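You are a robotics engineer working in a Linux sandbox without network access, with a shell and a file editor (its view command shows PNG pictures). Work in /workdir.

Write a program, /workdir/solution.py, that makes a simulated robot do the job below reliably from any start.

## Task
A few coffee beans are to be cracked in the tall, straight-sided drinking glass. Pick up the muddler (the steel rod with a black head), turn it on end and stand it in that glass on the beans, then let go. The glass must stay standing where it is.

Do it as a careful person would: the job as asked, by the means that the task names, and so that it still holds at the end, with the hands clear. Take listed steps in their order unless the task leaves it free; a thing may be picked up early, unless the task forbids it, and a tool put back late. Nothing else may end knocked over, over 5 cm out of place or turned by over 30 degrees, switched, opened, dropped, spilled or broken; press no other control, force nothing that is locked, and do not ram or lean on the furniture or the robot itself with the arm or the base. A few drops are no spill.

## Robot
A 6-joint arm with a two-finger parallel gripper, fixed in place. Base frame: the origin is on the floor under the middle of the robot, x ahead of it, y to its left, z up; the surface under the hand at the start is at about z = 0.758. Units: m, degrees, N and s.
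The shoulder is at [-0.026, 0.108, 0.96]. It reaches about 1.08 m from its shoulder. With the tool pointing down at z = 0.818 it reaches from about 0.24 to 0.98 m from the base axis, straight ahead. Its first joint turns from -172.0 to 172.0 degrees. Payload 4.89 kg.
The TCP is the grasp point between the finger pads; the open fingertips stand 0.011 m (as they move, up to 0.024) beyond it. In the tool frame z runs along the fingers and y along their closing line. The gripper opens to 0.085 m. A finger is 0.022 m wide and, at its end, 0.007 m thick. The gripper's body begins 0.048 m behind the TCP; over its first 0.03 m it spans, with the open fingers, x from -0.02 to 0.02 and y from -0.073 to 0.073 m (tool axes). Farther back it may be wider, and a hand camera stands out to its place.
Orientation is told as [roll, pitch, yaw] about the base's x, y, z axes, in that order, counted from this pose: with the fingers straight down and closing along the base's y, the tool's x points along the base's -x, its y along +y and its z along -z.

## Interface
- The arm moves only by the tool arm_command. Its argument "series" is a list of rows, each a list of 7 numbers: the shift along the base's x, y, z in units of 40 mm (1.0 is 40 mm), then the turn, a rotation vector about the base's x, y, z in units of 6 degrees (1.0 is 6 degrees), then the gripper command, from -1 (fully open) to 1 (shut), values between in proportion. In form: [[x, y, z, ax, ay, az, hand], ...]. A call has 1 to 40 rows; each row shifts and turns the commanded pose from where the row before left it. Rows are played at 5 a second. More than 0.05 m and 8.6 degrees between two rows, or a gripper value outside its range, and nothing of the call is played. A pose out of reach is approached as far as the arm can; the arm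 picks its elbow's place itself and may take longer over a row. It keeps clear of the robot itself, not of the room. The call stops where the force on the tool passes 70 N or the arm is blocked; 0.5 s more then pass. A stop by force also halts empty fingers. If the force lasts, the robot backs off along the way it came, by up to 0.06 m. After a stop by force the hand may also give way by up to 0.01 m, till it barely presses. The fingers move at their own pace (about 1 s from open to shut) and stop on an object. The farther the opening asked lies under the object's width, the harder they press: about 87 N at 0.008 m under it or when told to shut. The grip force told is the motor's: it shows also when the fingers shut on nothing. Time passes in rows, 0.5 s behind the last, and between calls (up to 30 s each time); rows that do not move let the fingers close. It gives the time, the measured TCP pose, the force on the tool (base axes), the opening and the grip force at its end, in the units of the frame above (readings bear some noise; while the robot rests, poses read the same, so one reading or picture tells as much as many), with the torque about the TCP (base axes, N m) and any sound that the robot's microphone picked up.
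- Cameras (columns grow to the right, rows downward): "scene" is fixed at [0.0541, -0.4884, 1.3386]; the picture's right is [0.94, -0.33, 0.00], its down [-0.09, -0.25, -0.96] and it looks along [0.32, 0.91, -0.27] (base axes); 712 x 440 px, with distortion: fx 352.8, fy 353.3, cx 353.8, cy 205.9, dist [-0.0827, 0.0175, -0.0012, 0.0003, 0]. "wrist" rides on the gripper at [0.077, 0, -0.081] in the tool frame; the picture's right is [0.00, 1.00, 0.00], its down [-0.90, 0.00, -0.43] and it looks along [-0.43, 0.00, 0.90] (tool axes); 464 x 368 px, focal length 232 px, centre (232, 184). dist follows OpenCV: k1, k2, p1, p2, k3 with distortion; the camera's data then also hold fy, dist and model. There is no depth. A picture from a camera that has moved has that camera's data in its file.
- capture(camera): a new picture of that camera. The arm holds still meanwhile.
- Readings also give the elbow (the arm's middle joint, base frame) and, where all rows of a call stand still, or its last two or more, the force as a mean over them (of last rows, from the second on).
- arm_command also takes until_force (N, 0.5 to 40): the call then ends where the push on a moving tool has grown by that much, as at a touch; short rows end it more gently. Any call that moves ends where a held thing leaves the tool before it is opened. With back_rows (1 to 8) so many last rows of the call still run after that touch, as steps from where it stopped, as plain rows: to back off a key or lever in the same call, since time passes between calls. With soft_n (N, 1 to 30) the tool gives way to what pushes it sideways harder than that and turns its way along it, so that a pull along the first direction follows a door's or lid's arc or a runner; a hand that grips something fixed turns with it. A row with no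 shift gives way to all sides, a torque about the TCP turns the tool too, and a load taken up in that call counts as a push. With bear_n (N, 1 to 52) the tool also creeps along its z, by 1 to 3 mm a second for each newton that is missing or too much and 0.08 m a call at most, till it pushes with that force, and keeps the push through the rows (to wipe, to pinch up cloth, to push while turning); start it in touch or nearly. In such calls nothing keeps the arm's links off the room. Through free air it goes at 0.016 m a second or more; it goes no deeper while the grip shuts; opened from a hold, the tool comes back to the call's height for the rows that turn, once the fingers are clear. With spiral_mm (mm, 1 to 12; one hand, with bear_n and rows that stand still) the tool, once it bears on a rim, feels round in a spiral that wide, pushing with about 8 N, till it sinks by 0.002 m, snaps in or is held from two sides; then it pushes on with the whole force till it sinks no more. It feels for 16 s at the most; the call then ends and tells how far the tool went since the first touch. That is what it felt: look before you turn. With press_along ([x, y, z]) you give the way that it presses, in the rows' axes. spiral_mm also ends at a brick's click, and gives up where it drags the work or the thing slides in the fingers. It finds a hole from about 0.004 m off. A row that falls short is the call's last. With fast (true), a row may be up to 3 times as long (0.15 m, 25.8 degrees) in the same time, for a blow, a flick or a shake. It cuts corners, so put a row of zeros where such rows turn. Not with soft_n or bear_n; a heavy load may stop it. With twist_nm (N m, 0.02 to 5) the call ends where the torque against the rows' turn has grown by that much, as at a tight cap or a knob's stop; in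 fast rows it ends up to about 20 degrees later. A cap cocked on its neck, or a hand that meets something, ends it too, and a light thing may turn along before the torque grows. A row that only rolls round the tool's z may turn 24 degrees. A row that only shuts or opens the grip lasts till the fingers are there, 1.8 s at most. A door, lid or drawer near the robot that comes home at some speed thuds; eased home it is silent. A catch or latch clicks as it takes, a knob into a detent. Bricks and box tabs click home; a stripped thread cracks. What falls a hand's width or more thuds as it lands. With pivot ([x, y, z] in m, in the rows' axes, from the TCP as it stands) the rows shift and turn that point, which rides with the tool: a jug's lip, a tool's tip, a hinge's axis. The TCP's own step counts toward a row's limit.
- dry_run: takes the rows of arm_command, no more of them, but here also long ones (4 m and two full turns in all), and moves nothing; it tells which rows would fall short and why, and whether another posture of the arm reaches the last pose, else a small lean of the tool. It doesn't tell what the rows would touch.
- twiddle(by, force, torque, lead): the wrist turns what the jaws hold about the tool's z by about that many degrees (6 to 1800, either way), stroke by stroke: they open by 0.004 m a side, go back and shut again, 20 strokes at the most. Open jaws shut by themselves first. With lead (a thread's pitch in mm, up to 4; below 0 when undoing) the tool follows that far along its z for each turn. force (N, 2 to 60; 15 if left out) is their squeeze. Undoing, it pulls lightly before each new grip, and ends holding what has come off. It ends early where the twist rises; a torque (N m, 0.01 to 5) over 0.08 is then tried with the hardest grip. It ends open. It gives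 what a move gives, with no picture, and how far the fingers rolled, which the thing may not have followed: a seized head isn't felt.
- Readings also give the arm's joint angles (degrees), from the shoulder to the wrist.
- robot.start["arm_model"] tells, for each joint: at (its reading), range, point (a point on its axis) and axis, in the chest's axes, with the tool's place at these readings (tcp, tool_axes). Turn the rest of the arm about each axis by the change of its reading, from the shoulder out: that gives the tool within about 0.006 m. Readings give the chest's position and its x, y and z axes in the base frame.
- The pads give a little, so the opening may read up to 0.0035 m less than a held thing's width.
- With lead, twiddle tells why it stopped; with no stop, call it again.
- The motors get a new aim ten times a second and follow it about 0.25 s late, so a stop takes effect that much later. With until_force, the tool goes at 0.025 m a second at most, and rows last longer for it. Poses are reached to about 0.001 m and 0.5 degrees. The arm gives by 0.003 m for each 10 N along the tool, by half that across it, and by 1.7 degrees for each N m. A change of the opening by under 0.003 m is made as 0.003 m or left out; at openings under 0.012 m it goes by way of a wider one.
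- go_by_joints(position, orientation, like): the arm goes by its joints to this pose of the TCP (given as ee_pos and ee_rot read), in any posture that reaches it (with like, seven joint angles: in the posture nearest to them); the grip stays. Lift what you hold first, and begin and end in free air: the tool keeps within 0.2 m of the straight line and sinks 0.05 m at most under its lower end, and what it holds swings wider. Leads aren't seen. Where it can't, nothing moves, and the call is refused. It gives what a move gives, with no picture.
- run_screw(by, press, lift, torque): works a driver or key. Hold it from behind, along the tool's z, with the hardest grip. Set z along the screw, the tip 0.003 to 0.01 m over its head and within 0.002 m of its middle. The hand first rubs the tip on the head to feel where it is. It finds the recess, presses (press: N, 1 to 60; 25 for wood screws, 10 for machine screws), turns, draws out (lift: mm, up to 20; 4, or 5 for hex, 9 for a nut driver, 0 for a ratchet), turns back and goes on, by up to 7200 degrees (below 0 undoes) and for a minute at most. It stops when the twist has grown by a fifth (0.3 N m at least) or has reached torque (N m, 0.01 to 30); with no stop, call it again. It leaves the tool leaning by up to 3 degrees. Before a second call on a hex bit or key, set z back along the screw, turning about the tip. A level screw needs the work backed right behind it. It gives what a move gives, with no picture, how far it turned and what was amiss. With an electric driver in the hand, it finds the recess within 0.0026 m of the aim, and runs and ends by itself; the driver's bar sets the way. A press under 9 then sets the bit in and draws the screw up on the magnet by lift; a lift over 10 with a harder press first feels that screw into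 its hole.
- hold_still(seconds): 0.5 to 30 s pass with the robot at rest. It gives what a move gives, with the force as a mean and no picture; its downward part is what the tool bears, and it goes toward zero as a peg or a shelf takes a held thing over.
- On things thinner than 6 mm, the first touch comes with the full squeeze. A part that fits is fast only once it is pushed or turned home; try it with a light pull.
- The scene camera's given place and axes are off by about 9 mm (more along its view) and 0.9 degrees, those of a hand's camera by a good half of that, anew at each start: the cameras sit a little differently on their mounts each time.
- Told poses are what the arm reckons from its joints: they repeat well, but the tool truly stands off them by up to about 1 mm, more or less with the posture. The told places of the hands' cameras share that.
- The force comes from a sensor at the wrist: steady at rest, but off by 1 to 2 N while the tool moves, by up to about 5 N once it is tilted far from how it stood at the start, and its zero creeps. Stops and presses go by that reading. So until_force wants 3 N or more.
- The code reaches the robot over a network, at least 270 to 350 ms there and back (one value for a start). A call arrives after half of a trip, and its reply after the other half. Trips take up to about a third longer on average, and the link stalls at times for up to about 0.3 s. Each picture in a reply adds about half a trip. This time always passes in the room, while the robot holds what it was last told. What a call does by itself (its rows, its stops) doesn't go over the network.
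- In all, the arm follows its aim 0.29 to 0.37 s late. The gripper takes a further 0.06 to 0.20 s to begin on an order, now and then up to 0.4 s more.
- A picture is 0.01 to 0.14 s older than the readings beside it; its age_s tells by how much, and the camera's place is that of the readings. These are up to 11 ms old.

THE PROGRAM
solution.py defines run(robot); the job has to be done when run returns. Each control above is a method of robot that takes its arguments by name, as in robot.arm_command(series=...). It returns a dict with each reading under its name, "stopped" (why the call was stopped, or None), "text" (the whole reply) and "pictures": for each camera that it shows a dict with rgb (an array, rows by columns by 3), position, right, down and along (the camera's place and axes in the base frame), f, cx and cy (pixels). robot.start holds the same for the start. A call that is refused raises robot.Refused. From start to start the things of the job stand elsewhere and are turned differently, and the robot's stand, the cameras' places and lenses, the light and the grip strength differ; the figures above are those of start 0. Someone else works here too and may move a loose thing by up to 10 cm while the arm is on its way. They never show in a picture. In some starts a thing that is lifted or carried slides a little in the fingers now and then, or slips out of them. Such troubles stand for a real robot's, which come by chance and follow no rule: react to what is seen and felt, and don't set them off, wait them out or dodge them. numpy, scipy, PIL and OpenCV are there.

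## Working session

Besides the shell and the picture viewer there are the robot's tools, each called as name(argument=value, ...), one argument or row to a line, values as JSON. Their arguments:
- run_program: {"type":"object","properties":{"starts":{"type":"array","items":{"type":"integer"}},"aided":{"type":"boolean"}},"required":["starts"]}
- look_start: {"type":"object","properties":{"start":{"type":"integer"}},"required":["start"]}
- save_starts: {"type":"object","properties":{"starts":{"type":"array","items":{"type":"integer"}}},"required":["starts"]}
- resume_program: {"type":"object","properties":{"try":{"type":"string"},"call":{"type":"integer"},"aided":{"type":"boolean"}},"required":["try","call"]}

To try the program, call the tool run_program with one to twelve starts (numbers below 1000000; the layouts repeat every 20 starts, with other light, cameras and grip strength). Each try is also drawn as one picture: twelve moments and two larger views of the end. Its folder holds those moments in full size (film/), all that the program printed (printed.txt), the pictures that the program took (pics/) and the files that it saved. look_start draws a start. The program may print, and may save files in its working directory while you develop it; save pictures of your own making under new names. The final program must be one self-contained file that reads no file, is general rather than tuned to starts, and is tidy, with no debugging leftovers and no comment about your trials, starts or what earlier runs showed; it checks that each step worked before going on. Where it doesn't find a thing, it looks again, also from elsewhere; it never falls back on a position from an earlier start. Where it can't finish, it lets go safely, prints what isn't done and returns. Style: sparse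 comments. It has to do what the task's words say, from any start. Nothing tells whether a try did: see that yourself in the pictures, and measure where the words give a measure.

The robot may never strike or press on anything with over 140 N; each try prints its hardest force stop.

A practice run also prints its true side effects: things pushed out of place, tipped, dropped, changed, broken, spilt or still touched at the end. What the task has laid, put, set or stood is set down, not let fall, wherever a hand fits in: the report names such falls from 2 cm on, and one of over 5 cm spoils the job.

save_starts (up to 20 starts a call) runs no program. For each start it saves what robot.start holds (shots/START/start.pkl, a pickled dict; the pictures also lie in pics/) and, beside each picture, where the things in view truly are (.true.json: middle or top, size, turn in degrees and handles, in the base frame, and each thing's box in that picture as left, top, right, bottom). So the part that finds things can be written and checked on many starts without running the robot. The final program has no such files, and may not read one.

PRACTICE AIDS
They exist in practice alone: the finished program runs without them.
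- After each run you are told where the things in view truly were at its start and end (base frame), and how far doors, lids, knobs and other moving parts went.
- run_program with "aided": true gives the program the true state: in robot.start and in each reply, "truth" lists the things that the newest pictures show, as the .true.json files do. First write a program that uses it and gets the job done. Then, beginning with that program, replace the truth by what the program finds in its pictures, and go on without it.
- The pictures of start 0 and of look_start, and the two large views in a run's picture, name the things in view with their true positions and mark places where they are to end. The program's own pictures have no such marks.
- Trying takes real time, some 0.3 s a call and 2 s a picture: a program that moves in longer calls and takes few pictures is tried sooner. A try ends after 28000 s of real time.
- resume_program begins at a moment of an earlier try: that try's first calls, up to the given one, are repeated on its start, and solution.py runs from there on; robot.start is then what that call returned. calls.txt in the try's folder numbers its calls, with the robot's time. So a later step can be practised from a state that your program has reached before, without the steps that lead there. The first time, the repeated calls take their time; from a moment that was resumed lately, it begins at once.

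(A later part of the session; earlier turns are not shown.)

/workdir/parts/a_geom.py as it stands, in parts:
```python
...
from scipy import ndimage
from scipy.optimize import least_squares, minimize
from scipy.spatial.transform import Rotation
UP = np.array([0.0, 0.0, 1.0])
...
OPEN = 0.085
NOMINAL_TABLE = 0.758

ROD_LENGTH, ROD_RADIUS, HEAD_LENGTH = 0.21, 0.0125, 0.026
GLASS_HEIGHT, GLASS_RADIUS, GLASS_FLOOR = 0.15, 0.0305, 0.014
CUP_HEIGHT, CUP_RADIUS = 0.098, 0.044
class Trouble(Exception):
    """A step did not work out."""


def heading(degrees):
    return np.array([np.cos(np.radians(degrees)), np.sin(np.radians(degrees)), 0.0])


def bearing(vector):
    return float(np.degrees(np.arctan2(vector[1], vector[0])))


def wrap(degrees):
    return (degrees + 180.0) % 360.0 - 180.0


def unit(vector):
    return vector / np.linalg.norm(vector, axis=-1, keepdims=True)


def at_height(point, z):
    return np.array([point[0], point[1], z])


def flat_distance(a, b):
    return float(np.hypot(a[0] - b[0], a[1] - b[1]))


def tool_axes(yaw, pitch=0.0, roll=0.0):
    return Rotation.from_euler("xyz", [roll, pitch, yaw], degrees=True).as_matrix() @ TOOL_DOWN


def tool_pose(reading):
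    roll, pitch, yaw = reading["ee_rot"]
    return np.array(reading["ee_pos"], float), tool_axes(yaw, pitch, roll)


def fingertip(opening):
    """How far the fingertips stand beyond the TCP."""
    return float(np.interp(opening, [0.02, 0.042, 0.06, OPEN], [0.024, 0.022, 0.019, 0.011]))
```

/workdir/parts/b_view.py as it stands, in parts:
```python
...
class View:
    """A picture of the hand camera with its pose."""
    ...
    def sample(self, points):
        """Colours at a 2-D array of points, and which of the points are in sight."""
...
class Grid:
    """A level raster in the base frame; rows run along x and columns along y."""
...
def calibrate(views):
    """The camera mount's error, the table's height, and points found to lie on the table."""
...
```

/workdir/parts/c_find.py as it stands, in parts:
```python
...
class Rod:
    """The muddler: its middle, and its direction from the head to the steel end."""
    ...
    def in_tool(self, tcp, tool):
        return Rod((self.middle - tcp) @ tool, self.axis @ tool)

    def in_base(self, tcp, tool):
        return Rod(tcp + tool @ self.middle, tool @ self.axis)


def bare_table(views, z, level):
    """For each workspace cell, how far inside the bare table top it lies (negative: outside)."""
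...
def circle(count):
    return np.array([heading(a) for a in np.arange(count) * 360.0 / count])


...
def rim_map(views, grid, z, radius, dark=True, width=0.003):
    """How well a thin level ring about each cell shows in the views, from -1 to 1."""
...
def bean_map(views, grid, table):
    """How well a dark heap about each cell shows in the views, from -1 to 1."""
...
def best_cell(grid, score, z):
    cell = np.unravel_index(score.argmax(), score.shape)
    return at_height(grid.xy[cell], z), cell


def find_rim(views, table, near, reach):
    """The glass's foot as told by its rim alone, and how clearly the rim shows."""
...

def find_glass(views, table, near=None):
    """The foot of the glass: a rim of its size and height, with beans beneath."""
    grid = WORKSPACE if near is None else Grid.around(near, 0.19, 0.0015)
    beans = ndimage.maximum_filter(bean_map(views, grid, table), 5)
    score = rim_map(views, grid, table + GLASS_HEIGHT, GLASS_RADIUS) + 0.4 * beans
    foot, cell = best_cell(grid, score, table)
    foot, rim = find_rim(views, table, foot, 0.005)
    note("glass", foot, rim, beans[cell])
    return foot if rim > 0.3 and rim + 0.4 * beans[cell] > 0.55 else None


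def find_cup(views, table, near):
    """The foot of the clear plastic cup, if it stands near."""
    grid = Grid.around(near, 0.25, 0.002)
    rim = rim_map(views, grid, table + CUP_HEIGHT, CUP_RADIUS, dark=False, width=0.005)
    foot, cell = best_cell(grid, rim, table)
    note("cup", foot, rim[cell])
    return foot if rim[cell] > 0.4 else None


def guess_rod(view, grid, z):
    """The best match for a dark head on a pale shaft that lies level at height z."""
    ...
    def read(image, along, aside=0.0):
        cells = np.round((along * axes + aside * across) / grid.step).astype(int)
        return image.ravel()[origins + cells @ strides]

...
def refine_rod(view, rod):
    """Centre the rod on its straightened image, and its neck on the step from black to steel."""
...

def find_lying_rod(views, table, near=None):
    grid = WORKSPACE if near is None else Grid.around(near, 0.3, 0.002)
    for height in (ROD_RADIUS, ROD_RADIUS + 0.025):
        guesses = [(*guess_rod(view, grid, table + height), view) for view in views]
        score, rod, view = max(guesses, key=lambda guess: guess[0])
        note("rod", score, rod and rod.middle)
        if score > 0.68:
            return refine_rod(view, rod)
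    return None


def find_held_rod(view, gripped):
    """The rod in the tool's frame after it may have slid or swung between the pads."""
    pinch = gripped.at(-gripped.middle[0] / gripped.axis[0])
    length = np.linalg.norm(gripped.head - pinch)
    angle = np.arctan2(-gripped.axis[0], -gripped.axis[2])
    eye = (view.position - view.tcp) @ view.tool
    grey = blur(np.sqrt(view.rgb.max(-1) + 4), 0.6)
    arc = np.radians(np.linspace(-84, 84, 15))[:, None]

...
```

```bash
cd /workdir; python3 - <<'EOF'
s=open('parts/c_find.py').read()
a=s.index('def find_glass'); b=s.index('def find_cup')
s=s[:a]+'''def glass_guesses(views, table, near=None, count=1):
    """Likely feet of the glass: a rim of its size and height, with beans beneath."""
    grid = WORKSPACE if near is None else Grid.around(near, 0.19, 0.0015)
    beans = ndimage.maximum_filter(bean_map(views, grid, table), 5)
    score = rim_map(views, grid, table + GLASS_HEIGHT, GLASS_RADIUS) + 0.4 * beans
    for _ in range(count):
        foot, cell = best_cell(grid, score, table)
        foot, rim = find_rim(views, table, foot, 0.005)
        note("glass", foot, rim, beans[cell])
        yield foot, rim, beans[cell]
        score[np.linalg.norm(grid.xy - foot[:2], axis=-1) < 0.08] = -2


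def find_glass(view, table, near):
    (foot, rim, beans), = glass_guesses([view], table, near)
    return foot if rim > 0.3 and beans > 0.2 and rim + 0.4 * beans > 0.58 else None


'''+s[b:]
a=s.index('def find_lying_rod'); b=s.index('def find_held_rod')
s=s[:a]+'''def rod_guesses(views, table):
    guesses = [guess_rod(view, WORKSPACE, table + ROD_RADIUS) for view in views]
    note("rods", [(round(g[0], 2), g[1] and g[1].middle[:2]) for g in guesses])
    return [rod for score, rod in sorted(guesses, key=lambda guess: -guess[0]) if score > 0.65]


def find_lying_rod(view, table, near):
    grid = Grid.around(near, 0.3, 0.002)
    for height in (ROD_RADIUS, ROD_RADIUS + 0.025):
        score, rod = guess_rod(view, grid, table + height)
        note("rod", score, rod and rod.middle)
        if score > 0.76:
            return refine_rod(view, rod)
    return None


'''+s[b:]
a=s.index('def find_held_rod')
s=s[:a]+s[a:].replace('ROD_RADIUS','HEAD_RADIUS').replace('< 0.15:','< 0.38:')
s+='''def rod_stands_in(view, foot):
    """Whether two straight flanks, a rod's width apart, rise out of the glass."""
    offsets = np.vstack([np.zeros((1, 3))] + [r * circle(int(r * 3000))
                                              for r in np.arange(0.002, 0.0221, 0.002)])
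    soles = np.vstack([np.zeros((1, 3)), 0.005 * circle(8), 0.01 * circle(16), 0.015 * circle(24)])
    sole = np.repeat(foot + GLASS_FLOOR * UP + soles, len(offsets), axis=0)[:, None]
    axis = unit(np.tile(foot + GLASS_HEIGHT * UP + offsets, (len(soles), 1))[:, None] - sole)
    line = sole + np.linspace(0.09, 0.2, 24)[:, None] * axis
    side = unit(np.cross(axis, view.position - sole))
    flanks = []
    for sign in (-1, 1):
        outer, inner = (np.log(view.sample(line + sign * r * side)[0] + 20) for r in (0.0135, 0.009))
        flanks.append(np.tanh(np.abs(outer - inner).max(-1) / 0.2).mean(1))
    note("stands", np.minimum(*flanks).max())
    return np.minimum(*flanks).max() > 0.5


'''
open('parts/c_find.py','w').write(s)
s=open('parts/a_geom.py').read()
s=s.replace("ROD_LENGTH, ROD_RADIUS, HEAD_LENGTH = 0.21, 0.0125, 0.026","ROD_LENGTH, ROD_RADIUS = 0.21, 0.0125\nHEAD_LENGTH, HEAD_RADIUS = 0.026, 0.012")
open('parts/a_geom.py','w').write(s)
EOF
cat > parts/d_arm.py <<'EOF'
# ---------------------------------------------------------------- the arm

def pose(point, yaw, pitch):
    """A pose is [x, y, z, yaw, pitch], the yaw counted so that the wrist does not wind up."""
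    straight = bearing(point) - 10.0
    return np.array([*point[:3], straight + wrap(yaw - straight), pitch])


def moved(start, shift):
    return start + np.append(shift, [0.0, 0.0])


def frame(at):
    return at[:3], tool_axes(at[3], at[4])


def steps(start, goals, stride=0.036, turn=6.5, ease=True):
    path = []
    for goal in goals:
        gap = goal - start
        count = int(np.ceil(max(np.linalg.norm(gap[:3]) / stride, np.hypot(*gap[3:]) / turn, 1)))
        shares = np.ones(count)
        if ease and count > 1:
            shares = np.array([0.33, 0.67, *shares[2:], 0.67, 0.33])
        path += [start + gap * share for share in np.cumsum(shares) / shares.sum()]
        start = goal
    return path


def hand_spheres(at, opening, held=None):
    """The hand with its camera and the held rod, as rows of centre and radius."""
    half = opening / 2
    finger = np.array([[0, half + 0.004, 0.01, 0.013], [0, half + 0.017, -0.025, 0.02],
                       [0, 0.05, -0.06, 0.023], [0, 0.04, -0.09, 0.025]])
    spheres = np.vstack([finger, finger * [1, -1, 1, 1], [0, 0, -0.1, 0.043], [0, 0, -0.15, 0.046],
                         [0, 0, -0.2, 0.05], [0.077, 0, -0.09, 0.035]])
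    if held is not None:
        spheres = np.vstack([spheres, np.insert(held.points(), 3, 0.016, axis=1)])
    tcp, tool = frame(at)
    return np.column_stack([tcp + spheres[:, :3] @ tool.T, spheres[:, 3]])


def gap_to_vessel(spheres, foot, radius, height):
    if foot is None:
        return np.inf
    beside = np.linalg.norm(spheres[:, :2] - foot[:2], axis=1) - radius
    above = spheres[:, 2] - foot[2] - height
    return float((np.hypot(np.maximum(beside, 0), np.maximum(above, 0)) - spheres[:, 3]).min())


class Linkage:
    """The arm's geometry, to tell what it reaches and where its links then are."""

    def __init__(self, start):
        model = start["arm_model"]
        origin, axes = np.array(start["chest position"]), np.array(start["chest axes"])
        self.rest, self.limits = np.radians(model["at"]), np.radians(model["range"])
        self.points = origin + np.array(model["point"] + [model["tcp"]]) @ axes
        self.axes = np.array(model["axis"]) @ axes
        self.tool = tool_pose(start)[1]
        self.base = at_height(self.points[0], 0.0)

    def forward(self, angles):
        points, axes, tool = self.points.copy(), self.axes.copy(), self.tool
        for k, change in enumerate(angles - self.rest):
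            turn = cv2.Rodrigues(axes[k] * change)[0]
            points[k:] = points[k] + (points[k:] - points[k]) @ turn.T
            axes[k:], tool = axes[k:] @ turn.T, turn @ tool
        return points, axes, tool

    def spheres(self, at):
        """The forearm and wrist as rows of centre and radius; None if the pose is out of reach."""
        tcp, wanted = frame(at)
        angles = self.rest.copy()
        for _ in range(40):
            points, axes, tool = self.forward(angles)
            error = np.append(tcp - points[-1], Rotation.from_matrix(wanted @ tool.T).as_rotvec())
            if np.linalg.norm(error) < 5e-4:
                break
            jacobian = np.vstack([np.cross(axes, points[-1] - points[:-1]).T, axes.T])
            step = jacobian.T @ np.linalg.solve(jacobian @ jacobian.T + 1e-4 * np.eye(6), error)
            angles += step * min(1.0, 0.25 / np.abs(step).max())
        else:
            return None
        room = np.minimum(angles - self.limits[:, 0], self.limits[:, 1] - angles)
        if room[np.ptp(self.limits, axis=1) > 0].min() < np.radians(10):
            return None
        links = [np.linspace(points[k], points[k + 1], 6) for k in (3, 4)]
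        links.append(np.linspace(points[5], points[6] - 0.1 * wanted[:, 2], 3))
        return np.insert(np.vstack(links), 3, 0.075, axis=1)


class Arm:
    def __init__(self, robot):
        self.robot, self.reading = robot, robot.start
        self.opening, self.holding = OPEN, False
        self.take_measured_pose()

    def take_measured_pose(self):
        _, pitch, yaw = self.reading["ee_rot"]
        self.aim = tool_pose(self.reading)
        self.pose = pose(self.aim[0], yaw, pitch)

    def play(self, path, **guard):
        """Follow the poses; tells whether the arm was stopped on its way."""
        for first in range(0, len(path), 40):
            rows, (tcp, tool) = [], self.aim
            for at in path[first:first + 40]:
                turn = Rotation.from_matrix(frame(at)[1] @ tool.T).as_rotvec(degrees=True)
                row = [*(at[:3] - tcp) / 0.04, *turn / 6.0, 1 - 2 * self.opening / OPEN]
                rows.append([float(value) for value in row])
                tcp, tool = frame(at)
            try:
                self.reading = self.robot.arm_command(series=rows, **guard)
            except self.robot.Refused as refusal:
                raise Trouble(f"a move was refused: {refusal}")
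            self.aim, self.pose = (tcp, tool), at
            stopped = self.reading["stopped"]
            short = np.linalg.norm(tcp - self.reading["ee_pos"]) > 0.006
            if stopped or short:
                self.take_measured_pose()
            if self.holding and not self.grips_rod():
                self.holding = False
                raise Trouble("the muddler slipped out of the fingers")
            if stopped:
                return True
            if short:
                raise Trouble("the arm fell short of a pose")
        return False

    def follow(self, path):
        if self.play(path):
            raise Trouble(f"a move was cut short: {self.reading['stopped']}")

    def move(self, *goals):
        self.follow(steps(self.pose, goals))

    def lower(self, slow_from, lowest):
        """Go straight down until something is touched; tells whether it was."""
        brake, end = (moved(self.pose, min(z - self.pose[2], 0.0) * UP) for z in (slow_from, lowest))
        path = steps(self.pose, [brake], 0.005, ease=False) + steps(brake, [end], 0.0015, ease=False)
        return self.play(path, until_force=4.0)

    def set_fingers(self, *openings):
        for self.opening in openings:
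            self.follow([self.pose])

    def grips_rod(self):
        return 0.019 < self.reading["gripper_width"] < 0.029

    def let_go(self, opening):
        self.holding = False
        self.set_fingers(0.03, opening)


EOF
cat > parts/e_job.py <<'EOF'
# ---------------------------------------------------------------- the job

SLANT = 60.0
SLANT_GRIP = 0.075
NARROW, WIDE, LIGHT_GRIP = 0.042, 0.052, 0.021
LOOK_HEIGHT = 0.29
TIP_CLEARANCE = 0.0025

# Bearing and distance from the arm's base, turn away from that bearing, pitch.
SURVEYS = (
    [(-2, 0.48, 25, 8), (2, 0.60, -10, -18), (30, 0.62, -5, -18), (42, 0.50, 15, -10),
     (52, 0.42, -30, 10), (22, 0.42, 0, 8)],
    [(-20, 0.58, 0, 0), (10, 0.70, 20, -10), (28, 0.72, 0, -5), (48, 0.66, -10, -5),
     (66, 0.45, 0, 5), (35, 0.40, 10, 22), (5, 0.42, -10, 15)],
)


def touch_height(pitch, opening):
    """The TCP's height over a surface that the fingertips touch."""
    lean = np.radians(abs(pitch))
    return fingertip(opening) * np.cos(lean) + 0.011 * np.sin(lean)


class Job:
    def __init__(self, robot):
        self.robot, self.arm, self.linkage = robot, Arm(robot), Linkage(robot.start)
        self.mount, self.table, self.felt_table = np.zeros(6), NOMINAL_TABLE, None
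        self.bare = self.glass = self.cup = self.rod_place = None
        self.views, self.way_back = [], []
        self.missed_grips = 0
        self.upright = False

    # ------------------------------------------------------------ looking

    def view(self):
        picture = self.robot.capture(camera="wrist")["pictures"]["wrist"]
        return View(picture, self.arm.reading, self.mount)

    def travel(self, goal):
        """Go to a high pose, rising clear of the things on the table first."""
        rise = self.table + LOOK_HEIGHT - 0.04 - self.arm.pose[2]
        self.arm.move(*([moved(self.arm.pose, rise * UP)] if rise > 0 else []), goal)

    def look_at(self, target, aside=0.0):
        away = target - self.linkage.base
        distance = np.clip(np.hypot(*away[:2]) - 0.1, 0.38, 0.74)
        tcp = self.linkage.base + distance * heading(bearing(away) + np.degrees(aside / distance))
        tcp[2] = self.table + LOOK_HEIGHT
        ahead = (target - tcp) @ heading(bearing(away)) + 0.08
        pitch = 12.0 - np.degrees(np.arctan2(ahead, tcp[2] + 0.07 - target[2]))
        self.travel(pose(tcp, bearing(away), np.clip(pitch, -30.0, 25.0)))
        return self.view()

    def survey(self, stations):
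        views = []
        if abs(bearing(self.arm.pose) - stations[-1][0]) < abs(bearing(self.arm.pose) - stations[0][0]):
            stations = stations[::-1]
        for towards, distance, turn, pitch in stations:
            tcp = at_height(self.linkage.base + distance * heading(towards), self.table + 0.33)
            self.travel(pose(tcp, towards + turn, pitch))
            views.append(self.view())
            self.arm.opening = OPEN
        return views

    def measure_table(self):
        for stations in SURVEYS:
            self.views += self.survey(stations)
            found = calibrate(self.views)
            if found is not None:
                self.mount, self.table, level = found
                self.felt_table = self.table
                self.bare = bare_table(self.views, self.table, level)
                note("table", self.mount, self.table, len(level))
                return
        raise Trouble("the table top was not found")

    def searches(self):
        yield self.views
        for stations in SURVEYS:
            self.views = self.survey(stations)
            yield self.views

    def confirm_glass(self, place):
        """Look from several sides until two sightings agree."""
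        for aside in (0.0, 0.07, -0.07):
            foot = find_glass(self.look_at(place + GLASS_HEIGHT / 2 * UP, aside), self.table, place)
            if foot is not None:
                if flat_distance(foot, place) < 0.01:
                    self.glass = foot
                    return True
                place = foot
        return False

    def locate_glass(self):
        if self.glass is not None and self.confirm_glass(self.glass):
            return
        for views in self.searches():
            for foot, rim, beans in glass_guesses(views, self.table, count=3):
                on_table = WORKSPACE.read(self.bare, foot[None])[0] > -0.2
                if on_table and rim + 0.4 * beans > 0.3 and self.confirm_glass(foot):
                    return
        raise Missing("the glass was not found standing")

    def confirm_rod(self, place):
        for aside in (0.0, -0.08):
            view = self.look_at(at_height(place, self.table), aside)
            rod = find_lying_rod(view, self.table, place)
            if rod is not None:
                self.rod_place = rod.middle
                self.cup = find_cup([view], self.table, rod.middle)
                return rod
        return None

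    def locate_rod(self):
        rod = None if self.rod_place is None else self.confirm_rod(self.rod_place)
        if rod is not None:
            return rod
        for views in self.searches():
            tried = []
            for guess in rod_guesses(views, self.table):
                if all(flat_distance(guess.middle, place) > 0.08 for place in tried):
                    tried.append(guess.middle)
                    rod = self.confirm_rod(guess.middle)
                    if rod is not None:
                        return rod
        raise Missing("the muddler was not found")

    def look_closely(self, rod, above):
        """The rod as it lies just before the grip, once it is seen to be at rest."""
        self.arm.move(moved(above, (self.table + 0.22 - above[2]) * UP), above)
        before = rod
        for _ in range(8):
            now = find_lying_rod(self.view(), self.table, rod.middle)
            if now is None:
                self.missed_grips += 1
                raise Trouble("the muddler does not show under the hand")
            self.rod_place = now.middle
            if flat_distance(now.middle, rod.middle) > 0.025 or now.axis @ rod.axis < 0.98:
                raise Trouble("the muddler is no longer where it was")
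            if abs((now.middle - before.middle) @ np.cross(UP, now.axis)) < 0.002:
                return now
            before = now
        raise Trouble("the muddler keeps moving")

    # ------------------------------------------------------------ planning

    def gaps(self, spheres):
        return (gap_to_vessel(spheres, self.glass, GLASS_RADIUS, GLASS_HEIGHT),
                gap_to_vessel(spheres, self.cup, CUP_RADIUS, CUP_HEIGHT))

    def room(self, poses, opening):
        """The least gap from hand and arm to the vessels; far below zero if out of reach."""
        least = np.inf
        for at in poses:
            links = self.linkage.spheres(at)
            if links is None:
                return -1.0
            least = min(least, *self.gaps(np.vstack([links, hand_spheres(at, opening)])))
        return least

    def grip_pose(self, rod, along, pitch, flip=0.0, opening=NARROW):
        tcp = at_height(rod.at(along), self.felt_table + touch_height(pitch, opening))
        return pose(tcp, bearing(rod.axis) + flip, pitch)

    def slant_pose(self, rod):
        return self.grip_pose(rod, SLANT_GRIP, SLANT, opening=WIDE)

    def plan_grip(self, rod):
        """Place, pitch and flip of a grip from above; among other things, near the free end."""
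        depths = WORKSPACE.read(self.bare, rod.points())
        liked = -0.01 if depths.min() > 0 else 0.055 * np.sign(depths[-1] - depths[0])
        options = []
        for flip in (0.0, 180.0):
            outward = heading(bearing(rod.axis) + flip) @ heading(bearing(rod.middle))
            for along in (-0.058, -0.035, -0.01, 0.025, 0.058, 0.08):
                for pitch in (-24.0, -8.0, 8.0, 24.0):
                    at = self.grip_pose(rod, along, pitch, flip)
                    room = self.room([moved(at, h * UP) for h in (0.0, 0.19)], NARROW)
                    merit = (8 * min(room, 0.015) + 0.3 * min(room, 0.06) - abs(along - liked)
                             - 0.002 * abs(pitch + 8 * outward) + 0.05 * outward)
                    if room > -0.004:
                        options.append((merit, along, pitch, flip))
        if not options:
            raise Trouble("there is no room to grip the muddler")
        options.sort(reverse=True)
        note("grip", options[:3])
        return options[self.missed_grips // 2 % len(options)][1:]

    def slant_margins(self, middles, axes):
        """Bare table round the rod and under the slanted hand, and their distance to the glass."""
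        rod = middles[:, None] + np.linspace(-0.105, 0.105, 5)[:, None] * axes[:, None]
        hand = middles[:, None] + np.linspace(0.15, 0.32, 4)[:, None] * axes[:, None]
        wrist = hand[:, 1:3] - 0.13 * np.cross(UP, axes)[:, None]
        everything = np.concatenate([rod, hand, wrist], 1)
        behind = np.minimum(WORKSPACE.read(self.bare, hand).min(1),
                            WORKSPACE.read(self.bare, wrist).min(1) + 0.02)
        return (WORKSPACE.read(self.bare, rod).min(1), behind,
                np.linalg.norm((everything - self.glass)[..., :2], axis=-1).min(1))

    def can_slant(self, rod, spare=0.0):
        (around,), (behind,), (glass,) = self.slant_margins(rod.middle[None], rod.axis[None])
        skew = abs(wrap(bearing(rod.axis) - bearing(rod.middle - self.linkage.base)))
        if around < spare or behind < spare - 0.07 or glass < 0.12 + spare or skew > 65:
            return False
        at = self.slant_pose(rod)
        return self.room([at] + self.turn_on_end(at, 0.03)[::5], WIDE) > 0.02 + spare

    def plan_spot(self, rod):
        """Where and how to lay the rod so that it can be taken at a slant."""
        cells = WORKSPACE.points(self.table + ROD_RADIUS)[::10, ::10][self.bare[::10, ::10] > 0.06]
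        spots = [Rod(cell, heading(bearing(cell - self.linkage.base) + skew))
                 for cell in cells for skew in range(-40, 41, 10)
                 if 0.38 < flat_distance(cell, self.linkage.base) < 0.6]
        if spots:
            middles, axes = np.array([(s.middle, s.axis) for s in spots]).transpose(1, 0, 2)
            around, behind, glass = self.slant_margins(middles, axes)
            merit = (2 * np.minimum(around, 0.07) + 0.5 * np.minimum(around, 0.14)
                     + 3 * np.minimum(behind, -0.01) + 2 * np.minimum(glass, 0.18)
                     + 0.5 * np.minimum(glass, 0.24)
                     - 0.08 * np.linalg.norm(middles - rod.middle, axis=1) + 0.01 * axes @ rod.axis)
            for k in np.argsort(-merit)[:400]:
                if self.can_slant(spots[k], spare=0.025):
                    note("spot", middles[k], bearing(axes[k]), around[k], behind[k], glass[k])
                    return spots[k]
        raise Trouble("there is no free spot to lay the muddler on")

    def plan_carry(self, start, end, held):
        """A low way that leads out from among the other things and passes wide of the glass."""
        floor = np.minimum(WORKSPACE.read(self.bare, held.in_base(*frame(start)).points()), 0) - 0.02
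        vias = [start] + [moved(start, reach * way) for reach in (0.12, 0.22, 0.32) for way in circle(24)]
        routes = []
        for via in vias:
            track = steps(start, [via, end], 0.025, 10.0, ease=False)
            rods = np.array([held.in_base(*frame(at)).points() for at in track])
            strays = (WORKSPACE.read(self.bare, rods) < floor).any()
            if via is not start and (strays or self.linkage.spheres(via) is None):
                continue
            spheres = np.vstack([hand_spheres(at, 2 * ROD_RADIUS, held) for at in track])
            wide = np.linalg.norm((rods - self.glass)[..., :2], axis=-1).min()
            length = flat_distance(start, via) + flat_distance(via, end)
            unknown = self.cup is None and floor.min() < -0.05
            for lift in (0.2,) if strays else (0.2, 0.125) if unknown else (0.2, 0.125, 0.07):
                to_glass, to_cup = self.gaps(spheres + [0, 0, lift, 0])
                if lift == 0.2 or (to_glass > 0.05 and to_cup > 0.02):
                    routes.append((lift + 0.25 * length - 1.5 * min(wide, 0.15), lift, via))
        _, lift, via = min(routes, key=lambda route: route[0])
        note("carry", lift, via - start)
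        return [moved(at, lift * UP) for at in (start, via, end)]

    def turn_on_end(self, at, clearance):
        """From the slanted grip to upright, the head staying just over the table."""
        angles = 45.0 * (1 - np.cos(np.linspace(0, np.pi, 21)))
        return [at + [0, 0, clearance + 0.19 * np.sin(np.radians(a)), 0, -a] for a in angles]

    def pose_for(self, held, head, yaw):
        """The pose that holds the rod upright with its head at that point."""
        pitch = -np.degrees(np.arctan2(-held.axis[0], -held.axis[2]))
        return pose(head - tool_axes(yaw, pitch) @ held.head, yaw, pitch)

    def plan_approach(self, held, side):
        """The yaw to work at over the glass, and a pose short of it that shows all of it."""
        over = self.glass + (GLASS_HEIGHT + 0.05) * UP
        for skew in (0, 25, -25, 50, -50, 80, -80):
            yaw = bearing(self.glass - self.linkage.base) + skew
            short = over - 0.085 * heading(yaw) + side * 0.065 * heading(yaw + 90)
            poses = [self.pose_for(held, head, yaw) for head in (short, over, self.glass)]
            if all(self.linkage.spheres(at) is not None for at in poses):
                return yaw, poses[0]
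        raise Trouble("the glass is out of reach")

    # ------------------------------------------------------------ handling

    def grip(self, at):
        """Feel for the surface with the fingers astride the rod, then shut them."""
        arm = self.arm
        arm.move(moved(at, 0.055 * UP))
        if not arm.lower(at[2] + 0.007, at[2] - 0.012):
            raise Trouble("no surface was felt beside the muddler")
        error = arm.pose[2] - at[2]
        note("touch", error)
        if error < 0.007:
            self.felt_table += error
        elif self.missed_grips < 1:
            self.missed_grips += 1
            raise Trouble("the fingers met something above the table")
        arm.move(moved(at, (error + TIP_CLEARANCE) * UP))
        opening = arm.opening
        arm.set_fingers(0.0)
        if not arm.grips_rod():
            arm.set_fingers(opening)
            self.missed_grips += 1
            raise Trouble("the fingers missed the muddler")
        arm.holding, self.missed_grips, self.views = True, 0, []

    def lay_down(self, lowest):
        self.arm.opening = LIGHT_GRIP
        self.arm.lower(lowest + 0.008, lowest)
        self.arm.let_go(WIDE)

    def lay_on_bare_table(self, rod):
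        arm, spot, grip = self.arm, self.plan_spot(rod), self.plan_grip(rod)
        arm.opening = NARROW
        rod = self.look_closely(rod, moved(self.grip_pose(rod, *grip), 0.12 * UP))
        start, end = (moved(self.grip_pose(r, *grip), TIP_CLEARANCE * UP) for r in (rod, spot))
        route = self.plan_carry(start, end, rod.in_tool(*frame(start)))
        self.grip(self.grip_pose(rod, *grip))
        end = moved(self.grip_pose(spot, *grip), TIP_CLEARANCE * UP)
        self.way_back = [route[-1]]
        arm.move(moved(arm.pose, 0.01 * UP), *route, moved(end, 0.04 * UP))
        self.lay_down(end[2] + 0.0015)
        self.rod_place = spot.middle

    def take_upright(self, rod):
        """Grip the steel end at a slant and turn the rod on end; gives it in the tool's frame."""
        arm = self.arm
        arm.opening = WIDE
        rod = self.look_closely(rod, pose(rod.at(0.04) + 0.14 * UP, bearing(rod.axis), 15.0))
        self.grip(self.slant_pose(rod))
        tcp, tool = frame(arm.pose)
        gripped = Rod(at_height(rod.middle, self.felt_table + ROD_RADIUS), rod.axis).in_tool(tcp, tool)
        self.way_back = self.turn_on_end(arm.pose, 0.08)[::-4]
        turn = self.turn_on_end(arm.pose, 0.035)
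        arm.follow(steps(arm.pose, turn[:1], 0.015) + turn)
        return gripped

    def aim_over_glass(self, gripped):
        """Bring the head over the middle of the rim, both seen in the same pictures."""
        arm, held = self.arm, gripped
        for side in (1, -1, 1, -1):
            yaw, short = self.plan_approach(held, side)
            arm.move(moved(arm.pose, max(short[2] - arm.pose[2], 0) * UP), short)
            view = self.view()
            foot, seen = find_glass(view, self.table, self.glass), find_held_rod(view, gripped)
            if foot is None or seen is None:
                continue
            far = flat_distance(foot, self.glass) > 0.02
            self.glass, held, self.upright = foot, seen, True
            if far:
                continue
            arm.move(self.pose_for(held, foot + (GLASS_HEIGHT + 0.035) * UP, yaw))
            held = self.centre_in_rim(gripped, held, yaw, GLASS_HEIGHT + 0.025)
            if held is not None:
                return held, yaw
            held = seen
        raise Trouble("the muddler's head could not be lined up with the glass")

    def centre_in_rim(self, gripped, held, yaw, height):
        view = self.view()
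        foot, rim = find_rim([view], self.table, self.glass, 0.02)
        note("rim", foot, rim)
        if rim < 0.28:
            return None
        self.glass, held = foot, find_held_rod(view, gripped) or held
        self.arm.move(self.pose_for(held, foot + height * UP, yaw))
        return held

    def lower_onto_beans(self, gripped):
        arm, inside = self.arm, GLASS_HEIGHT - 0.035
        for _ in range(3):
            held, yaw = self.aim_over_glass(gripped)
            z = self.pose_for(held, self.glass + inside * UP, yaw)[2]
            if arm.lower(z, z):
                continue
            held = self.centre_in_rim(gripped, held, yaw, inside)
            if held is None:
                continue
            z = self.pose_for(held, at_height(self.glass, self.felt_table + GLASS_FLOOR), yaw)[2]
            last = np.inf
            while arm.lower(z + 0.015, z - 0.02):
                early = arm.pose[2] - z
                note("floor", early)
                if early < 0.012 or (last - early < 0.002 and early < 0.05):
                    return
                if last - early < 0.002:
                    break
                last = early
                arm.move(moved(arm.pose, 0.003 * UP))
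        raise Trouble("the muddler did not come to rest on the beans")

    def withdraw(self):
        """Open, and draw the fingers back along themselves."""
        self.arm.let_go(OPEN)
        self.arm.move(moved(self.arm.pose, -0.09 * frame(self.arm.pose)[1][:, 2]))
        self.upright = False

    def is_done(self):
        for aside in (0.0, 0.09, -0.09):
            view = self.look_at(self.glass + GLASS_HEIGHT * UP, aside)
            foot, rim = find_rim([view], self.table, self.glass, 0.02)
            note("done", foot, rim)
            if rim > 0.28 and rod_stands_in(view, foot):
                return True
        return False

    def free_hand(self):
        """After a failed step: lay down what is still held and get the hand clear."""
        arm = self.arm
        if arm.holding:
            rise = max(self.table + (0.4 if self.upright else 0.23) - arm.pose[2], 0)
            top = moved(arm.pose, rise * UP)
            arm.move(top, moved(self.way_back[0], (top[2] - self.way_back[0][2]) * UP), *self.way_back)
            self.upright = False
            self.lay_down(self.felt_table + touch_height(arm.pose[4], NARROW) + 0.004)
            self.rod_place = arm.pose[:3]
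        elif arm.opening <= LIGHT_GRIP:
            self.rod_place = arm.pose[:3]
            if self.upright:
                self.withdraw()
            arm.opening = max(arm.opening, NARROW)

    def work(self):
        self.measure_table()
        problem = None
        for _ in range(12):
            try:
                self.locate_glass()
                rod = self.locate_rod()
                if not self.can_slant(rod):
                    self.lay_on_bare_table(rod)
                    continue
                self.lower_onto_beans(self.take_upright(rod))
                self.withdraw()
                self.rod_place = self.glass
                if self.is_done():
                    return
                raise Trouble("the muddler does not show in the glass")
            except Missing:
                if self.glass is not None and self.is_done():
                    return
                raise
            except Trouble as trouble:
                problem = trouble
                print(f"Trying again: {trouble}.")
                self.free_hand()
        raise Trouble(problem or "the muddler would not lie still on the table")


def run(robot):
    job = Job(robot)
    try:
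        job.work()
        print("The muddler stands in the glass.")
    except Trouble as trouble:
        print(f"Not done: the muddler does not stand in the glass, since {trouble}.")
        try:
            job.free_hand()
            job.travel(moved(job.arm.pose, max(job.table + LOOK_HEIGHT - job.arm.pose[2], 0) * UP))
        except Trouble as further:
            print(f"The hand could not be drawn clear: {further}.")
EOF
python3 - <<'EOF'
s=open('/workdir/parts/a_geom.py').read()
s=s.replace('''    """A step did not work out."""
''','''    """A step did not work out."""


class Missing(Trouble):
    """A thing was not found from any side."""
''').replace(", minimize","")
open('/workdir/parts/a_geom.py','w').write(s)
EOF
cat > parts/z_dev.py <<'EOF'


import pickle as _pk, traceback as _tb
np.set_printoptions(precision=4, suppress=True, linewidth=200, legacy='1.25')
_out=None; _log=[]; _run=run
def note(*a):
    print(*[round(float(x),4) if isinstance(x,(float,np.floating)) else x for x in a],file=_out,flush=True); _log.append(('note',a,None))
class _Proxy:
    def __init__(s,r): s.r=r; s.start=r.start; s.Refused=r.Refused; s.last=r.start
    def arm_command(s,**k):
        r=s.r.arm_command(**k); s.last=r
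        print('  move',len(k['series']),*[r[k] for k in('t','ee_pos','ee_rot','force','gripper_width','finger_force')],(r['stopped'] or '')[:110],{k:v for k,v in r.items() if k not in s.start and not any(w in k for w in('joints','mean','stopped in'))} or '',file=_out,flush=True)
        return r
    def hold_still(s,**k):
        r=s.r.hold_still(**k); s.last=r; print('  hold',r['t'],r['force'],r['gripper_width'],file=_out,flush=True); return r
    def capture(s,**k):
        r=s.r.capture(**k); tag=[f.name for f in _tb.extract_stack() if f.name not in('view','look_at','capture')][-1]; _log.append((tag,r,s.last))
        tr=r.get('truth') or []; tr=tr['things'] if isinstance(tr,dict) else tr
        print('cap',tag,*[(t.get('centre') or t.get('top'),t['yaw'],t.get('tilt')) for t in tr if t['name'] in('steel muddler','serving glass')],file=_out,flush=True)
        return r
def run(robot):
    global _out
    _out=open('trace.txt','w'); _log.clear(); _log.append(('start',robot.start,robot.start))
    try: _run(_Proxy(robot))
    finally: _pk.dump(_log,open('log.pkl','wb'))
EOF
cat > build.sh <<'EOF'
#!/bin/bash
cd /workdir
if [ "$1" = final ]; then cat parts/[a-y]_*.py | grep -vE '^\s*note\(' > solution.py; else cat parts/*.py > solution.py; fi
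python3 -m py_compile solution.py
EOF
chmod +x build.sh; ./build.sh; df -h /workdir | tail -1
```

```text
/dev/vda        252G  1.8G   80G   3% /
```

run_program(
  starts=[13,15],
  aided=true,
)

```text
start 13: the program ran to its end; ended at 119 s after 51 calls; force stops 0; side effects: none; picture: runs/005_start13/film.png
truly, at the start (base frame, m): steel muddler middle [0.716, 0.566, 0.777], turned -62.0 degrees; serving glass top [0.656, 0.243, 0.778], turned -73.0 degrees; tall glass middle [0.656, 0.243, 0.839], turned -73.0 degrees
truly, at the end (base frame, m): steel muddler middle [0.668, 0.243, 0.883], turned -141.0 degrees; serving glass top [0.657, 0.243, 0.778], turned -73.0 degrees; tall glass middle [0.657, 0.243, 0.839], turned -73.0 degrees; clear plastic cup middle [0.771, 0.495, 0.813], turned -19.0 degrees; filter lid middle [0.892, 0.496, 0.986], turned -39.0 degrees
truly, parts that move: swing stopper turns from 0 (shut) to 110 (open) degrees: 0 at the start, 0 to 0 on the way, 0 at the end; tare button slides from 0 (shut) to 1 (open) mm: -0 at the start, -0 to -0 on the way, -0 at the end
The muddler stands in the glass.

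start 15: the program ran to its end; ended at 114 s after 51 calls; force stops 0; side effects: none; picture: runs/005_start15/film.png
truly, at the start (base frame, m): steel muddler middle [0.76, 0.513, 0.77], turned -64.0 degrees; serving glass top [0.537, 0.375, 0.772], turned -10.0 degrees; tall glass middle [0.537, 0.375, 0.833], turned -10.0 degrees
truly, at the end (base frame, m): steel muddler middle [0.545, 0.382, 0.877], turned -122.0 degrees; serving glass top [0.537, 0.375, 0.772], turned -10.0 degrees; tall glass middle [0.537, 0.375, 0.833], turned -10.0 degrees; drawstring middle [0.461, 0.637, 0.765]; cloth bag middle [0.561, 0.648, 0.788]
truly, parts that move: tare button slides from 0 (shut) to 1 (open) mm: -0 at the start, -0 to -0 on the way, -0 at the end
The muddler stands in the glass.
```

```bash
cd /workdir; grep -v '^cap survey' runs/005_start15/trace.txt | awk '/^  move/{printf "(%s t%s) ",$2,$3; next} {print}' | cut -c1-260
```

```text
(6 t2.0) (9 t5.1) (9 t8.2) (8 t11.2) (11 t14.7) (9 t17.9) table [-0.0057  0.0051 -0.0022 -0.0028  0.0024 -0.0057] 0.7618 1137
glass [0.533  0.373  0.7618] 0.5841 0.858
(12 t25.9) cap confirm_glass ([0.76, 0.513, 0.77], -64.0, 90) ([0.537, 0.375, 0.772], -10.0, None)
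glass [0.532  0.372  0.7618] 0.493 0.8035
rods [(0.36, array([0.488, 0.778])), (0.52, array([0.2822, 0.6821])), (0.69, array([0.4721, 0.7038])), (0.97, array([0.7532, 0.5092])), (0.58, array([1.0816, 0.0624])), (0.43, array([0.9111, 0.0765]))]
(9 t29.6) cap confirm_rod ([0.76, 0.513, 0.77], -64.0, 90) ([0.537, 0.375, 0.772], -10.0, None)
rod 0.9504 [0.7545 0.5084 0.7743]
cup [0.8088 0.442  0.7618] 0.703
spot [0.62   0.13   0.7743] 3.0551 0.1439 -0.0095 0.2474
grip [(0.17364135826323945, -0.058, -8.0, 0.0), (0.08995004852536201, -0.058, 8.0, 0.0), (0.05944902690956626, -0.035, -8.0, 0.0)]
(10 t33.2) cap look_closely ([0.76, 0.513, 0.77], -64.0, 90) ([0.537, 0.375, 0.772], -10.0, None)
rod 0.9689 [0.76   0.5112 0.7743]
carry 0.125 [ 0.06   -0.1039  0.      0.      0.    ]
(4 t35.5) (23 t40.3) touch -0.004
(1 t41.4) (1 t43.3) (30 t50.2) (13 t53.6) (1 t55.1) (1 t56.6) (18 t61.1) cap confirm_glass ([0.624, 0.128, 0.771], -87.0, 90) ([0.537, 0.375, 0.772], -10.0, None)
glass [0.532  0.3735 0.7618] 0.5268 0.8064
(8 t64.2) cap confirm_rod ([0.624, 0.128, 0.771], -87.0, 90) ([0.537, 0.375, 0.772], -10.0, None)
rod 0.9016 [0.6238 0.1284 0.7743]
cup [0.6568 0.3323 0.7618] 0.2587
(11 t67.8) cap look_closely ([0.624, 0.128, 0.771], -87.0, 90) ([0.537, 0.375, 0.772], -10.0, None)
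rod 0.9351 [0.6185 0.1267 0.7743]
(9 t71.0) (23 t75.2) touch 0.0004
(1 t76.3) (1 t78.4) (26 t84.5) (19 t89.2) cap aim_over_glass ([0.426, 0.373, 1.068], -124.0, 0) ([0.537, 0.375, 0.772], -10.0, None)
glass [0.531  0.3735 0.7618] 0.8739 0.8114
held -2.5783 [11.   1.5] 0.6371
(5 t91.7) cap centre_in_rim ([0.53, 0.372, 1.064], -124.0, 3) ([0.537, 0.375, 0.772], -10.0, None)
rim [0.532  0.3725 0.7618] 0.6503
held -1.8335 [8.  2.5] 0.5964
(1 t93.3) (14 t97.0) cap centre_in_rim ([0.532, 0.371, 0.991], -124.0, 2) ([0.537, 0.375, 0.772], -10.0, None)
rim [0.532  0.3725 0.7618] 0.7759
held -2.2345 [9.  2.5] 0.6075
(1 t98.6) (40 t106.6) floor -0.0079
(1 t108.2) (1 t110.2) (5 t112.0) (4 t113.7) cap is_done ([0.545, 0.382, 0.877], -122.0, 12) ([0.537, 0.375, 0.772], -10.0, None)
done [0.531  0.3715 0.7618] 0.5651
stands 0.8929
```

run_program(
  starts=[14,16,17,18,19,6,10,12,23,29,20,24],
  aided=true,
)

```text
start 14: the program ran to its end; ended at 114 s after 51 calls; force stops 0; side effects: muddler does not stay where it was left; picture: runs/006_start14/film.png
truly, at the start (base frame, m): steel muddler middle [0.776, 0.508, 0.771], turned -65.0 degrees; serving glass top [0.593, 0.256, 0.772], turned 118.0 degrees; tall glass middle [0.593, 0.256, 0.833], turned 118.0 degrees; drawstring middle [0.48, 0.638, 0.766]
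truly, at the end (base frame, m): steel muddler middle [0.596, 0.239, 0.878], turned -140.0 degrees; serving glass top [0.59, 0.249, 0.772], turned 118.0 degrees; tall glass middle [0.59, 0.249, 0.833], turned 118.0 degrees
truly, parts that move: tare button slides from 0 (shut) to 1 (open) mm: -0 at the start, -0 to -0 on the way, -0 at the end
The muddler stands in the glass.

start 16: the program ran to its end; ended at 117 s after 51 calls; force stops 0; side effects: none; picture: runs/006_start16/film.png
truly, at the start (base frame, m): steel muddler middle [0.745, 0.584, 0.782], turned -65.0 degrees; serving glass top [0.772, 0.173, 0.784], turned 97.0 degrees
truly, at the end (base frame, m): steel muddler middle [0.784, 0.171, 0.891], turned -140.0 degrees; serving glass top [0.772, 0.173, 0.784], turned 97.0 degrees; tall glass middle [0.772, 0.173, 0.845], turned 97.0 degrees; grey plastic tub middle [1.009, 0.087, 0.831], turned -42.0 degrees; blue-handled spoon middle [1.056, 0.215, 0.857], turned 138.0 degrees; filter lid middle [0.917, 0.507, 0.991], turned -42.0 degrees
The muddler stands in the glass.

start 17: the program ran to its end; ended at 116 s after 51 calls; force stops 0; side effects: none; picture: runs/006_start17/film.png
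truly, at the start (base frame, m): steel muddler middle [0.815, 0.368, 0.772], turned -74.0 degrees; serving glass top [0.793, -0.028, 0.773], turned -5.0 degrees; drawstring middle [0.544, 0.544, 0.767]; cloth bag middle [0.644, 0.537, 0.79]; tare button middle [0.511, 0.645, 0.776], slid to -0.0 (shut 0.0, open 0.001); round wooden board middle [0.692, 0.507, 0.772], turned -51.0 degrees
truly, at the end (base frame, m): steel muddler middle [0.802, -0.019, 0.879], turned -159.0 degrees; serving glass top [0.794, -0.028, 0.773], turned -5.0 degrees; tall glass middle [0.794, -0.028, 0.834], turned -5.0 degrees; filter lid middle [0.973, 0.264, 0.981], turned -51.0 degrees; grey plastic tub middle [0.995, -0.165, 0.82], turned -51.0 degrees; blue-handled spoon middle [1.062, -0.047, 0.847], turned 129.0 degrees; coffee drip filter middle [0.973, 0.264, 0.925], turned -51.0 degrees; clear plastic cup middle [0.853, 0.287, 0.809], turned -31.0 degrees; filter plate middle [0.973, 0.264, 0.881], turned -51.0 degrees; long steel spoon middle [1.069, -0.088, 0.827], turned -51.0 degrees
truly, parts that move: tare button slides from 0 (shut) to 1 (open) mm: -0 at the start, -0 to -0 on the way, -0 at the end
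The muddler stands in the glass.

start 18: the program ran to its end; ended at 279 s after 120 calls; force stops 0; side effects: measuring spoon was pushed out of place; drain tray was pushed out of place; picture: runs/006_start18/film.png
truly, at the start (base frame, m): steel muddler middle [0.781, 0.497, 0.764], turned -70.0 degrees; serving glass top [0.687, 0.32, 0.766], turned 128.0 degrees
truly, at the end (base frame, m): steel muddler middle [0.696, 0.312, 0.872], turned -142.0 degrees; serving glass top [0.687, 0.32, 0.766], turned 128.0 degrees; tall glass middle [0.687, 0.32, 0.827], turned 128.0 degrees; clear plastic cup middle [0.825, 0.419, 0.801], turned -27.0 degrees; filter lid middle [0.945, 0.404, 0.974], turned -47.0 degrees; coffee drip filter middle [0.945, 0.404, 0.917], turned -47.0 degrees; filter plate middle [0.945, 0.404, 0.874], turned -47.0 degrees; measuring jug middle [0.927, 0.397, 0.811], turned -157.0 degrees
Trying again: the fingers met something above the table.
Trying again: the fingers missed the muddler.
Trying again: the fingers missed the muddler.
Trying again: the fingers missed the muddler.
Trying again: the fingers missed the muddler.
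Trying again: the fingers missed the muddler.
The muddler stands in the glass.

start 19: the program ran to its end; ended at 115 s after 51 calls; force stops 0; side effects: none; picture: runs/006_start19/film.png
truly, at the start (base frame, m): steel muddler middle [0.808, 0.481, 0.78], turned -70.0 degrees; serving glass top [0.759, 0.061, 0.782], turned -66.0 degrees; tall glass middle [0.759, 0.061, 0.843], turned -66.0 degrees
truly, at the end (base frame, m): steel muddler middle [0.769, 0.058, 0.887], turned -176.0 degrees; serving glass top [0.759, 0.061, 0.782], turned -66.0 degrees; tall glass middle [0.759, 0.061, 0.843], turned -66.0 degrees; grey plastic tub middle [1.028, -0.036, 0.828], turned -47.0 degrees
The muddler stands in the glass.

start 6: the program ran to its end; ended at 826 s after 379 calls; force stops 0; side effects: none; picture: runs/006_start6/film.png
truly, at the start (base frame, m): steel muddler middle [0.76, 0.432, 0.78], turned -69.0 degrees; serving glass top [0.859, 0.104, 0.782], turned 56.0 degrees; drawstring middle [0.476, 0.585, 0.775]; cloth bag middle [0.576, 0.586, 0.798]
truly, at the end (base frame, m): steel muddler middle [0.523, 0.047, 0.781], turned -124.0 degrees; serving glass top [0.859, 0.104, 0.782], turned 56.0 degrees; tall glass middle [0.859, 0.104, 0.843], turned 56.0 degrees
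Trying again: the muddler's head could not be lined up with the glass.
Trying again: the muddler's head could not be lined up with the glass.
Trying again: the muddler's head could not be lined up with the glass.
Trying again: the muddler's head could not be lined up with the glass.
Trying again: the muddler's head could not be lined up with the glass.
Trying again: the muddler's head could not be lined up with the glass.
Trying again: the muddler's head could not be lined up with the glass.
Trying again: the muddler's head could not be lined up with the glass.
Trying again: the muddler's head could not be lined up with the glass.
Trying again: the muddler's head could not be lined up with the glass.
Trying again: the muddler's head could not be lined up with the glass.
Not done: the muddler does not stand in the glass, since the muddler's head could not be lined up with the glass.

start 10: the program ran to its end; ended at 345 s after 145 calls; force stops 0; side effects: none; picture: runs/006_start10/film.png
truly, at the start (base frame, m): steel muddler middle [0.749, 0.556, 0.78], turned -66.0 degrees; serving glass top [0.788, 0.313, 0.781], turned -107.0 degrees; tall glass middle [0.788, 0.313, 0.842], turned -107.0 degrees; grey plastic tub middle [0.999, 0.052, 0.828], turned -43.0 degrees
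truly, at the end (base frame, m): steel muddler middle [0.645, 0.132, 0.872], turned 167.0 degrees; serving glass top [0.788, 0.313, 0.781], turned -107.0 degrees; tall glass middle [0.788, 0.313, 0.842], turned -107.0 degrees; filter lid middle [0.919, 0.474, 0.989], turned -43.0 degrees
truly, parts that move: wire clasp turns from 0 (shut) to 100 (open) degrees: -0 at the start, -0 to -0 on the way, -0 at the end
Trying again: the fingers met something above the table.
Trying again: the fingers missed the muddler.
Trying again: the fingers missed the muddler.
Trying again: the fingers missed the muddler.
Trying again: the fingers missed the muddler.
Trying again: the fingers missed the muddler.
Trying again: the fingers missed the muddler.
Trying again: the fingers missed the muddler.
Trying again: the fingers missed the muddler.
Trying again: the fingers missed the muddler.
Trying again: the muddler slipped out of the fingers.
Not done: the muddler does not stand in the glass, since the muddler slipped out of the fingers.

start 12: the program ran to its end; ended at 120 s after 51 calls; force stops 0; side effects: none; picture: runs/006_start12/film.png
truly, at the start (base frame, m): steel muddler middle [0.735, 0.426, 0.777], turned -72.0 degrees; serving glass top [0.448, 0.298, 0.778], turned 58.0 degrees; tall glass middle [0.448, 0.298, 0.839], turned 58.0 degrees; cloth bag middle [0.559, 0.588, 0.795]; clear plastic cup middle [0.777, 0.346, 0.814], turned -29.0 degrees; round wooden board middle [0.607, 0.561, 0.777], turned -49.0 degrees; drawstring middle [0.459, 0.592, 0.772]; filter lid middle [0.896, 0.327, 0.986], turned -49.0 degrees; coffee drip filter middle [0.896, 0.327, 0.93], turned -49.0 degrees; carton cap middle [0.853, 0.568, 0.943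], turned -29.0 degrees; filter plate middle [0.896, 0.327, 0.886], turned -49.0 degrees; measuring jug middle [0.878, 0.32, 0.823], turned -159.0 degrees; condensed milk carton middle [0.854, 0.57, 0.865], turned -29.0 degrees; carton cap middle [0.91, 0.528, 0.959], turned -31.0 degrees; milk carton middle [0.91, 0.528, 0.863], turned -31.0 degrees
truly, at the end (base frame, m): steel muddler middle [0.459, 0.304, 0.884], turned -120.0 degrees; serving glass top [0.448, 0.298, 0.778], turned 58.0 degrees; tall glass middle [0.448, 0.298, 0.839], turned 58.0 degrees
truly, parts that move: tare button slides from 0 (shut) to 1 (open) mm: -0 at the start, -0 to -0 on the way, -0 at the end
The muddler stands in the glass.

start 23: the program ran to its end; ended at 119 s after 52 calls; force stops 0; side effects: none; picture: runs/006_start23/film.png
truly, at the start (base frame, m): steel muddler middle [0.792, 0.5, 0.768], turned -71.0 degrees; serving glass top [0.492, 0.33, 0.769], turned 124.0 degrees; tall glass middle [0.492, 0.33, 0.83], turned 124.0 degrees
truly, at the end (base frame, m): steel muddler middle [0.503, 0.334, 0.875], turned -126.0 degrees; serving glass top [0.491, 0.33, 0.769], turned 124.0 degrees; tall glass middle [0.491, 0.33, 0.83], turned 124.0 degrees
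The muddler stands in the glass.

start 29: the program ran to its end; ended at 118 s after 51 calls; force stops 0; side effects: none; picture: runs/006_start29/film.png
truly, at the start (base frame, m): steel muddler middle [0.793, 0.493, 0.775], turned -66.0 degrees; serving glass top [0.843, 0.18, 0.776], turned -14.0 degrees
truly, at the end (base frame, m): steel muddler middle [0.851, 0.188, 0.882], turned -155.0 degrees; serving glass top [0.843, 0.18, 0.776], turned -14.0 degrees; tall glass middle [0.843, 0.18, 0.837], turned -14.0 degrees; filter lid middle [0.964, 0.412, 0.984], turned -43.0 degrees; coffee drip filter middle [0.964, 0.412, 0.928], turned -43.0 degrees; clear plastic cup middle [0.843, 0.419, 0.812], turned -23.0 degrees; filter plate middle [0.964, 0.412, 0.884], turned -43.0 degrees; blue-handled spoon middle [1.096, 0.118, 0.85], turned 137.0 degrees; measuring jug middle [0.947, 0.404, 0.821], turned -153.0 degrees; grey plastic tub middle [1.047, -0.009, 0.823], turned -43.0 degrees; cork stopper middle [1.111, 0.369, 0.988], turned -43.0 degrees; long steel spoon middle [1.109, 0.078, 0.83], turned -43.0 degrees
truly, parts that move: swing stopper turns from 0 (shut) to 110 (open) degrees: 0 at the start, 0 to 0 on the way, 0 at the end
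The muddler stands in the glass.

start 20: the program ran to its end; ended at 121 s after 51 calls; force stops 0; side effects: none; picture: runs/006_start20/film.png
truly, at the start (base frame, m): steel muddler middle [0.783, 0.42, 0.771], turned -74.0 degrees; serving glass top [0.747, -0.039, 0.772], turned -160.0 degrees
truly, at the end (base frame, m): steel muddler middle [0.759, -0.046, 0.88], turned -133.0 degrees; serving glass top [0.748, -0.039, 0.772], turned -160.0 degrees; tall glass middle [0.748, -0.039, 0.833], turned -160.0 degrees; grey plastic tub middle [0.962, -0.114, 0.819], turned -51.0 degrees; blue-handled spoon middle [1.029, 0.004, 0.846], turned 129.0 degrees; long steel spoon middle [1.036, -0.037, 0.826], turned -51.0 degrees
truly, parts that move: tare button slides from 0 (shut) to 1 (open) mm: -0 at the start, -0 to -0 on the way, -0 at the end
The muddler stands in the glass.

start 24: the program ran to its end; ended at 118 s after 51 calls; force stops 0; side effects: none; picture: runs/006_start24/film.png
truly, at the start (base frame, m): steel muddler middle [0.762, 0.475, 0.767], turned -68.0 degrees; tall glass middle [0.482, 0.324, 0.83], turned -100.0 degrees; clear plastic cup middle [0.809, 0.399, 0.804], turned -25.0 degrees
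truly, at the end (base frame, m): steel muddler middle [0.489, 0.335, 0.874], turned -129.0 degrees; tall glass middle [0.483, 0.324, 0.83], turned -100.0 degrees
truly, parts that move: tare button slides from 0 (shut) to 1 (open) mm: -0 at the start, -0 to -0 on the way, -0 at the end
The muddler stands in the glass.
```

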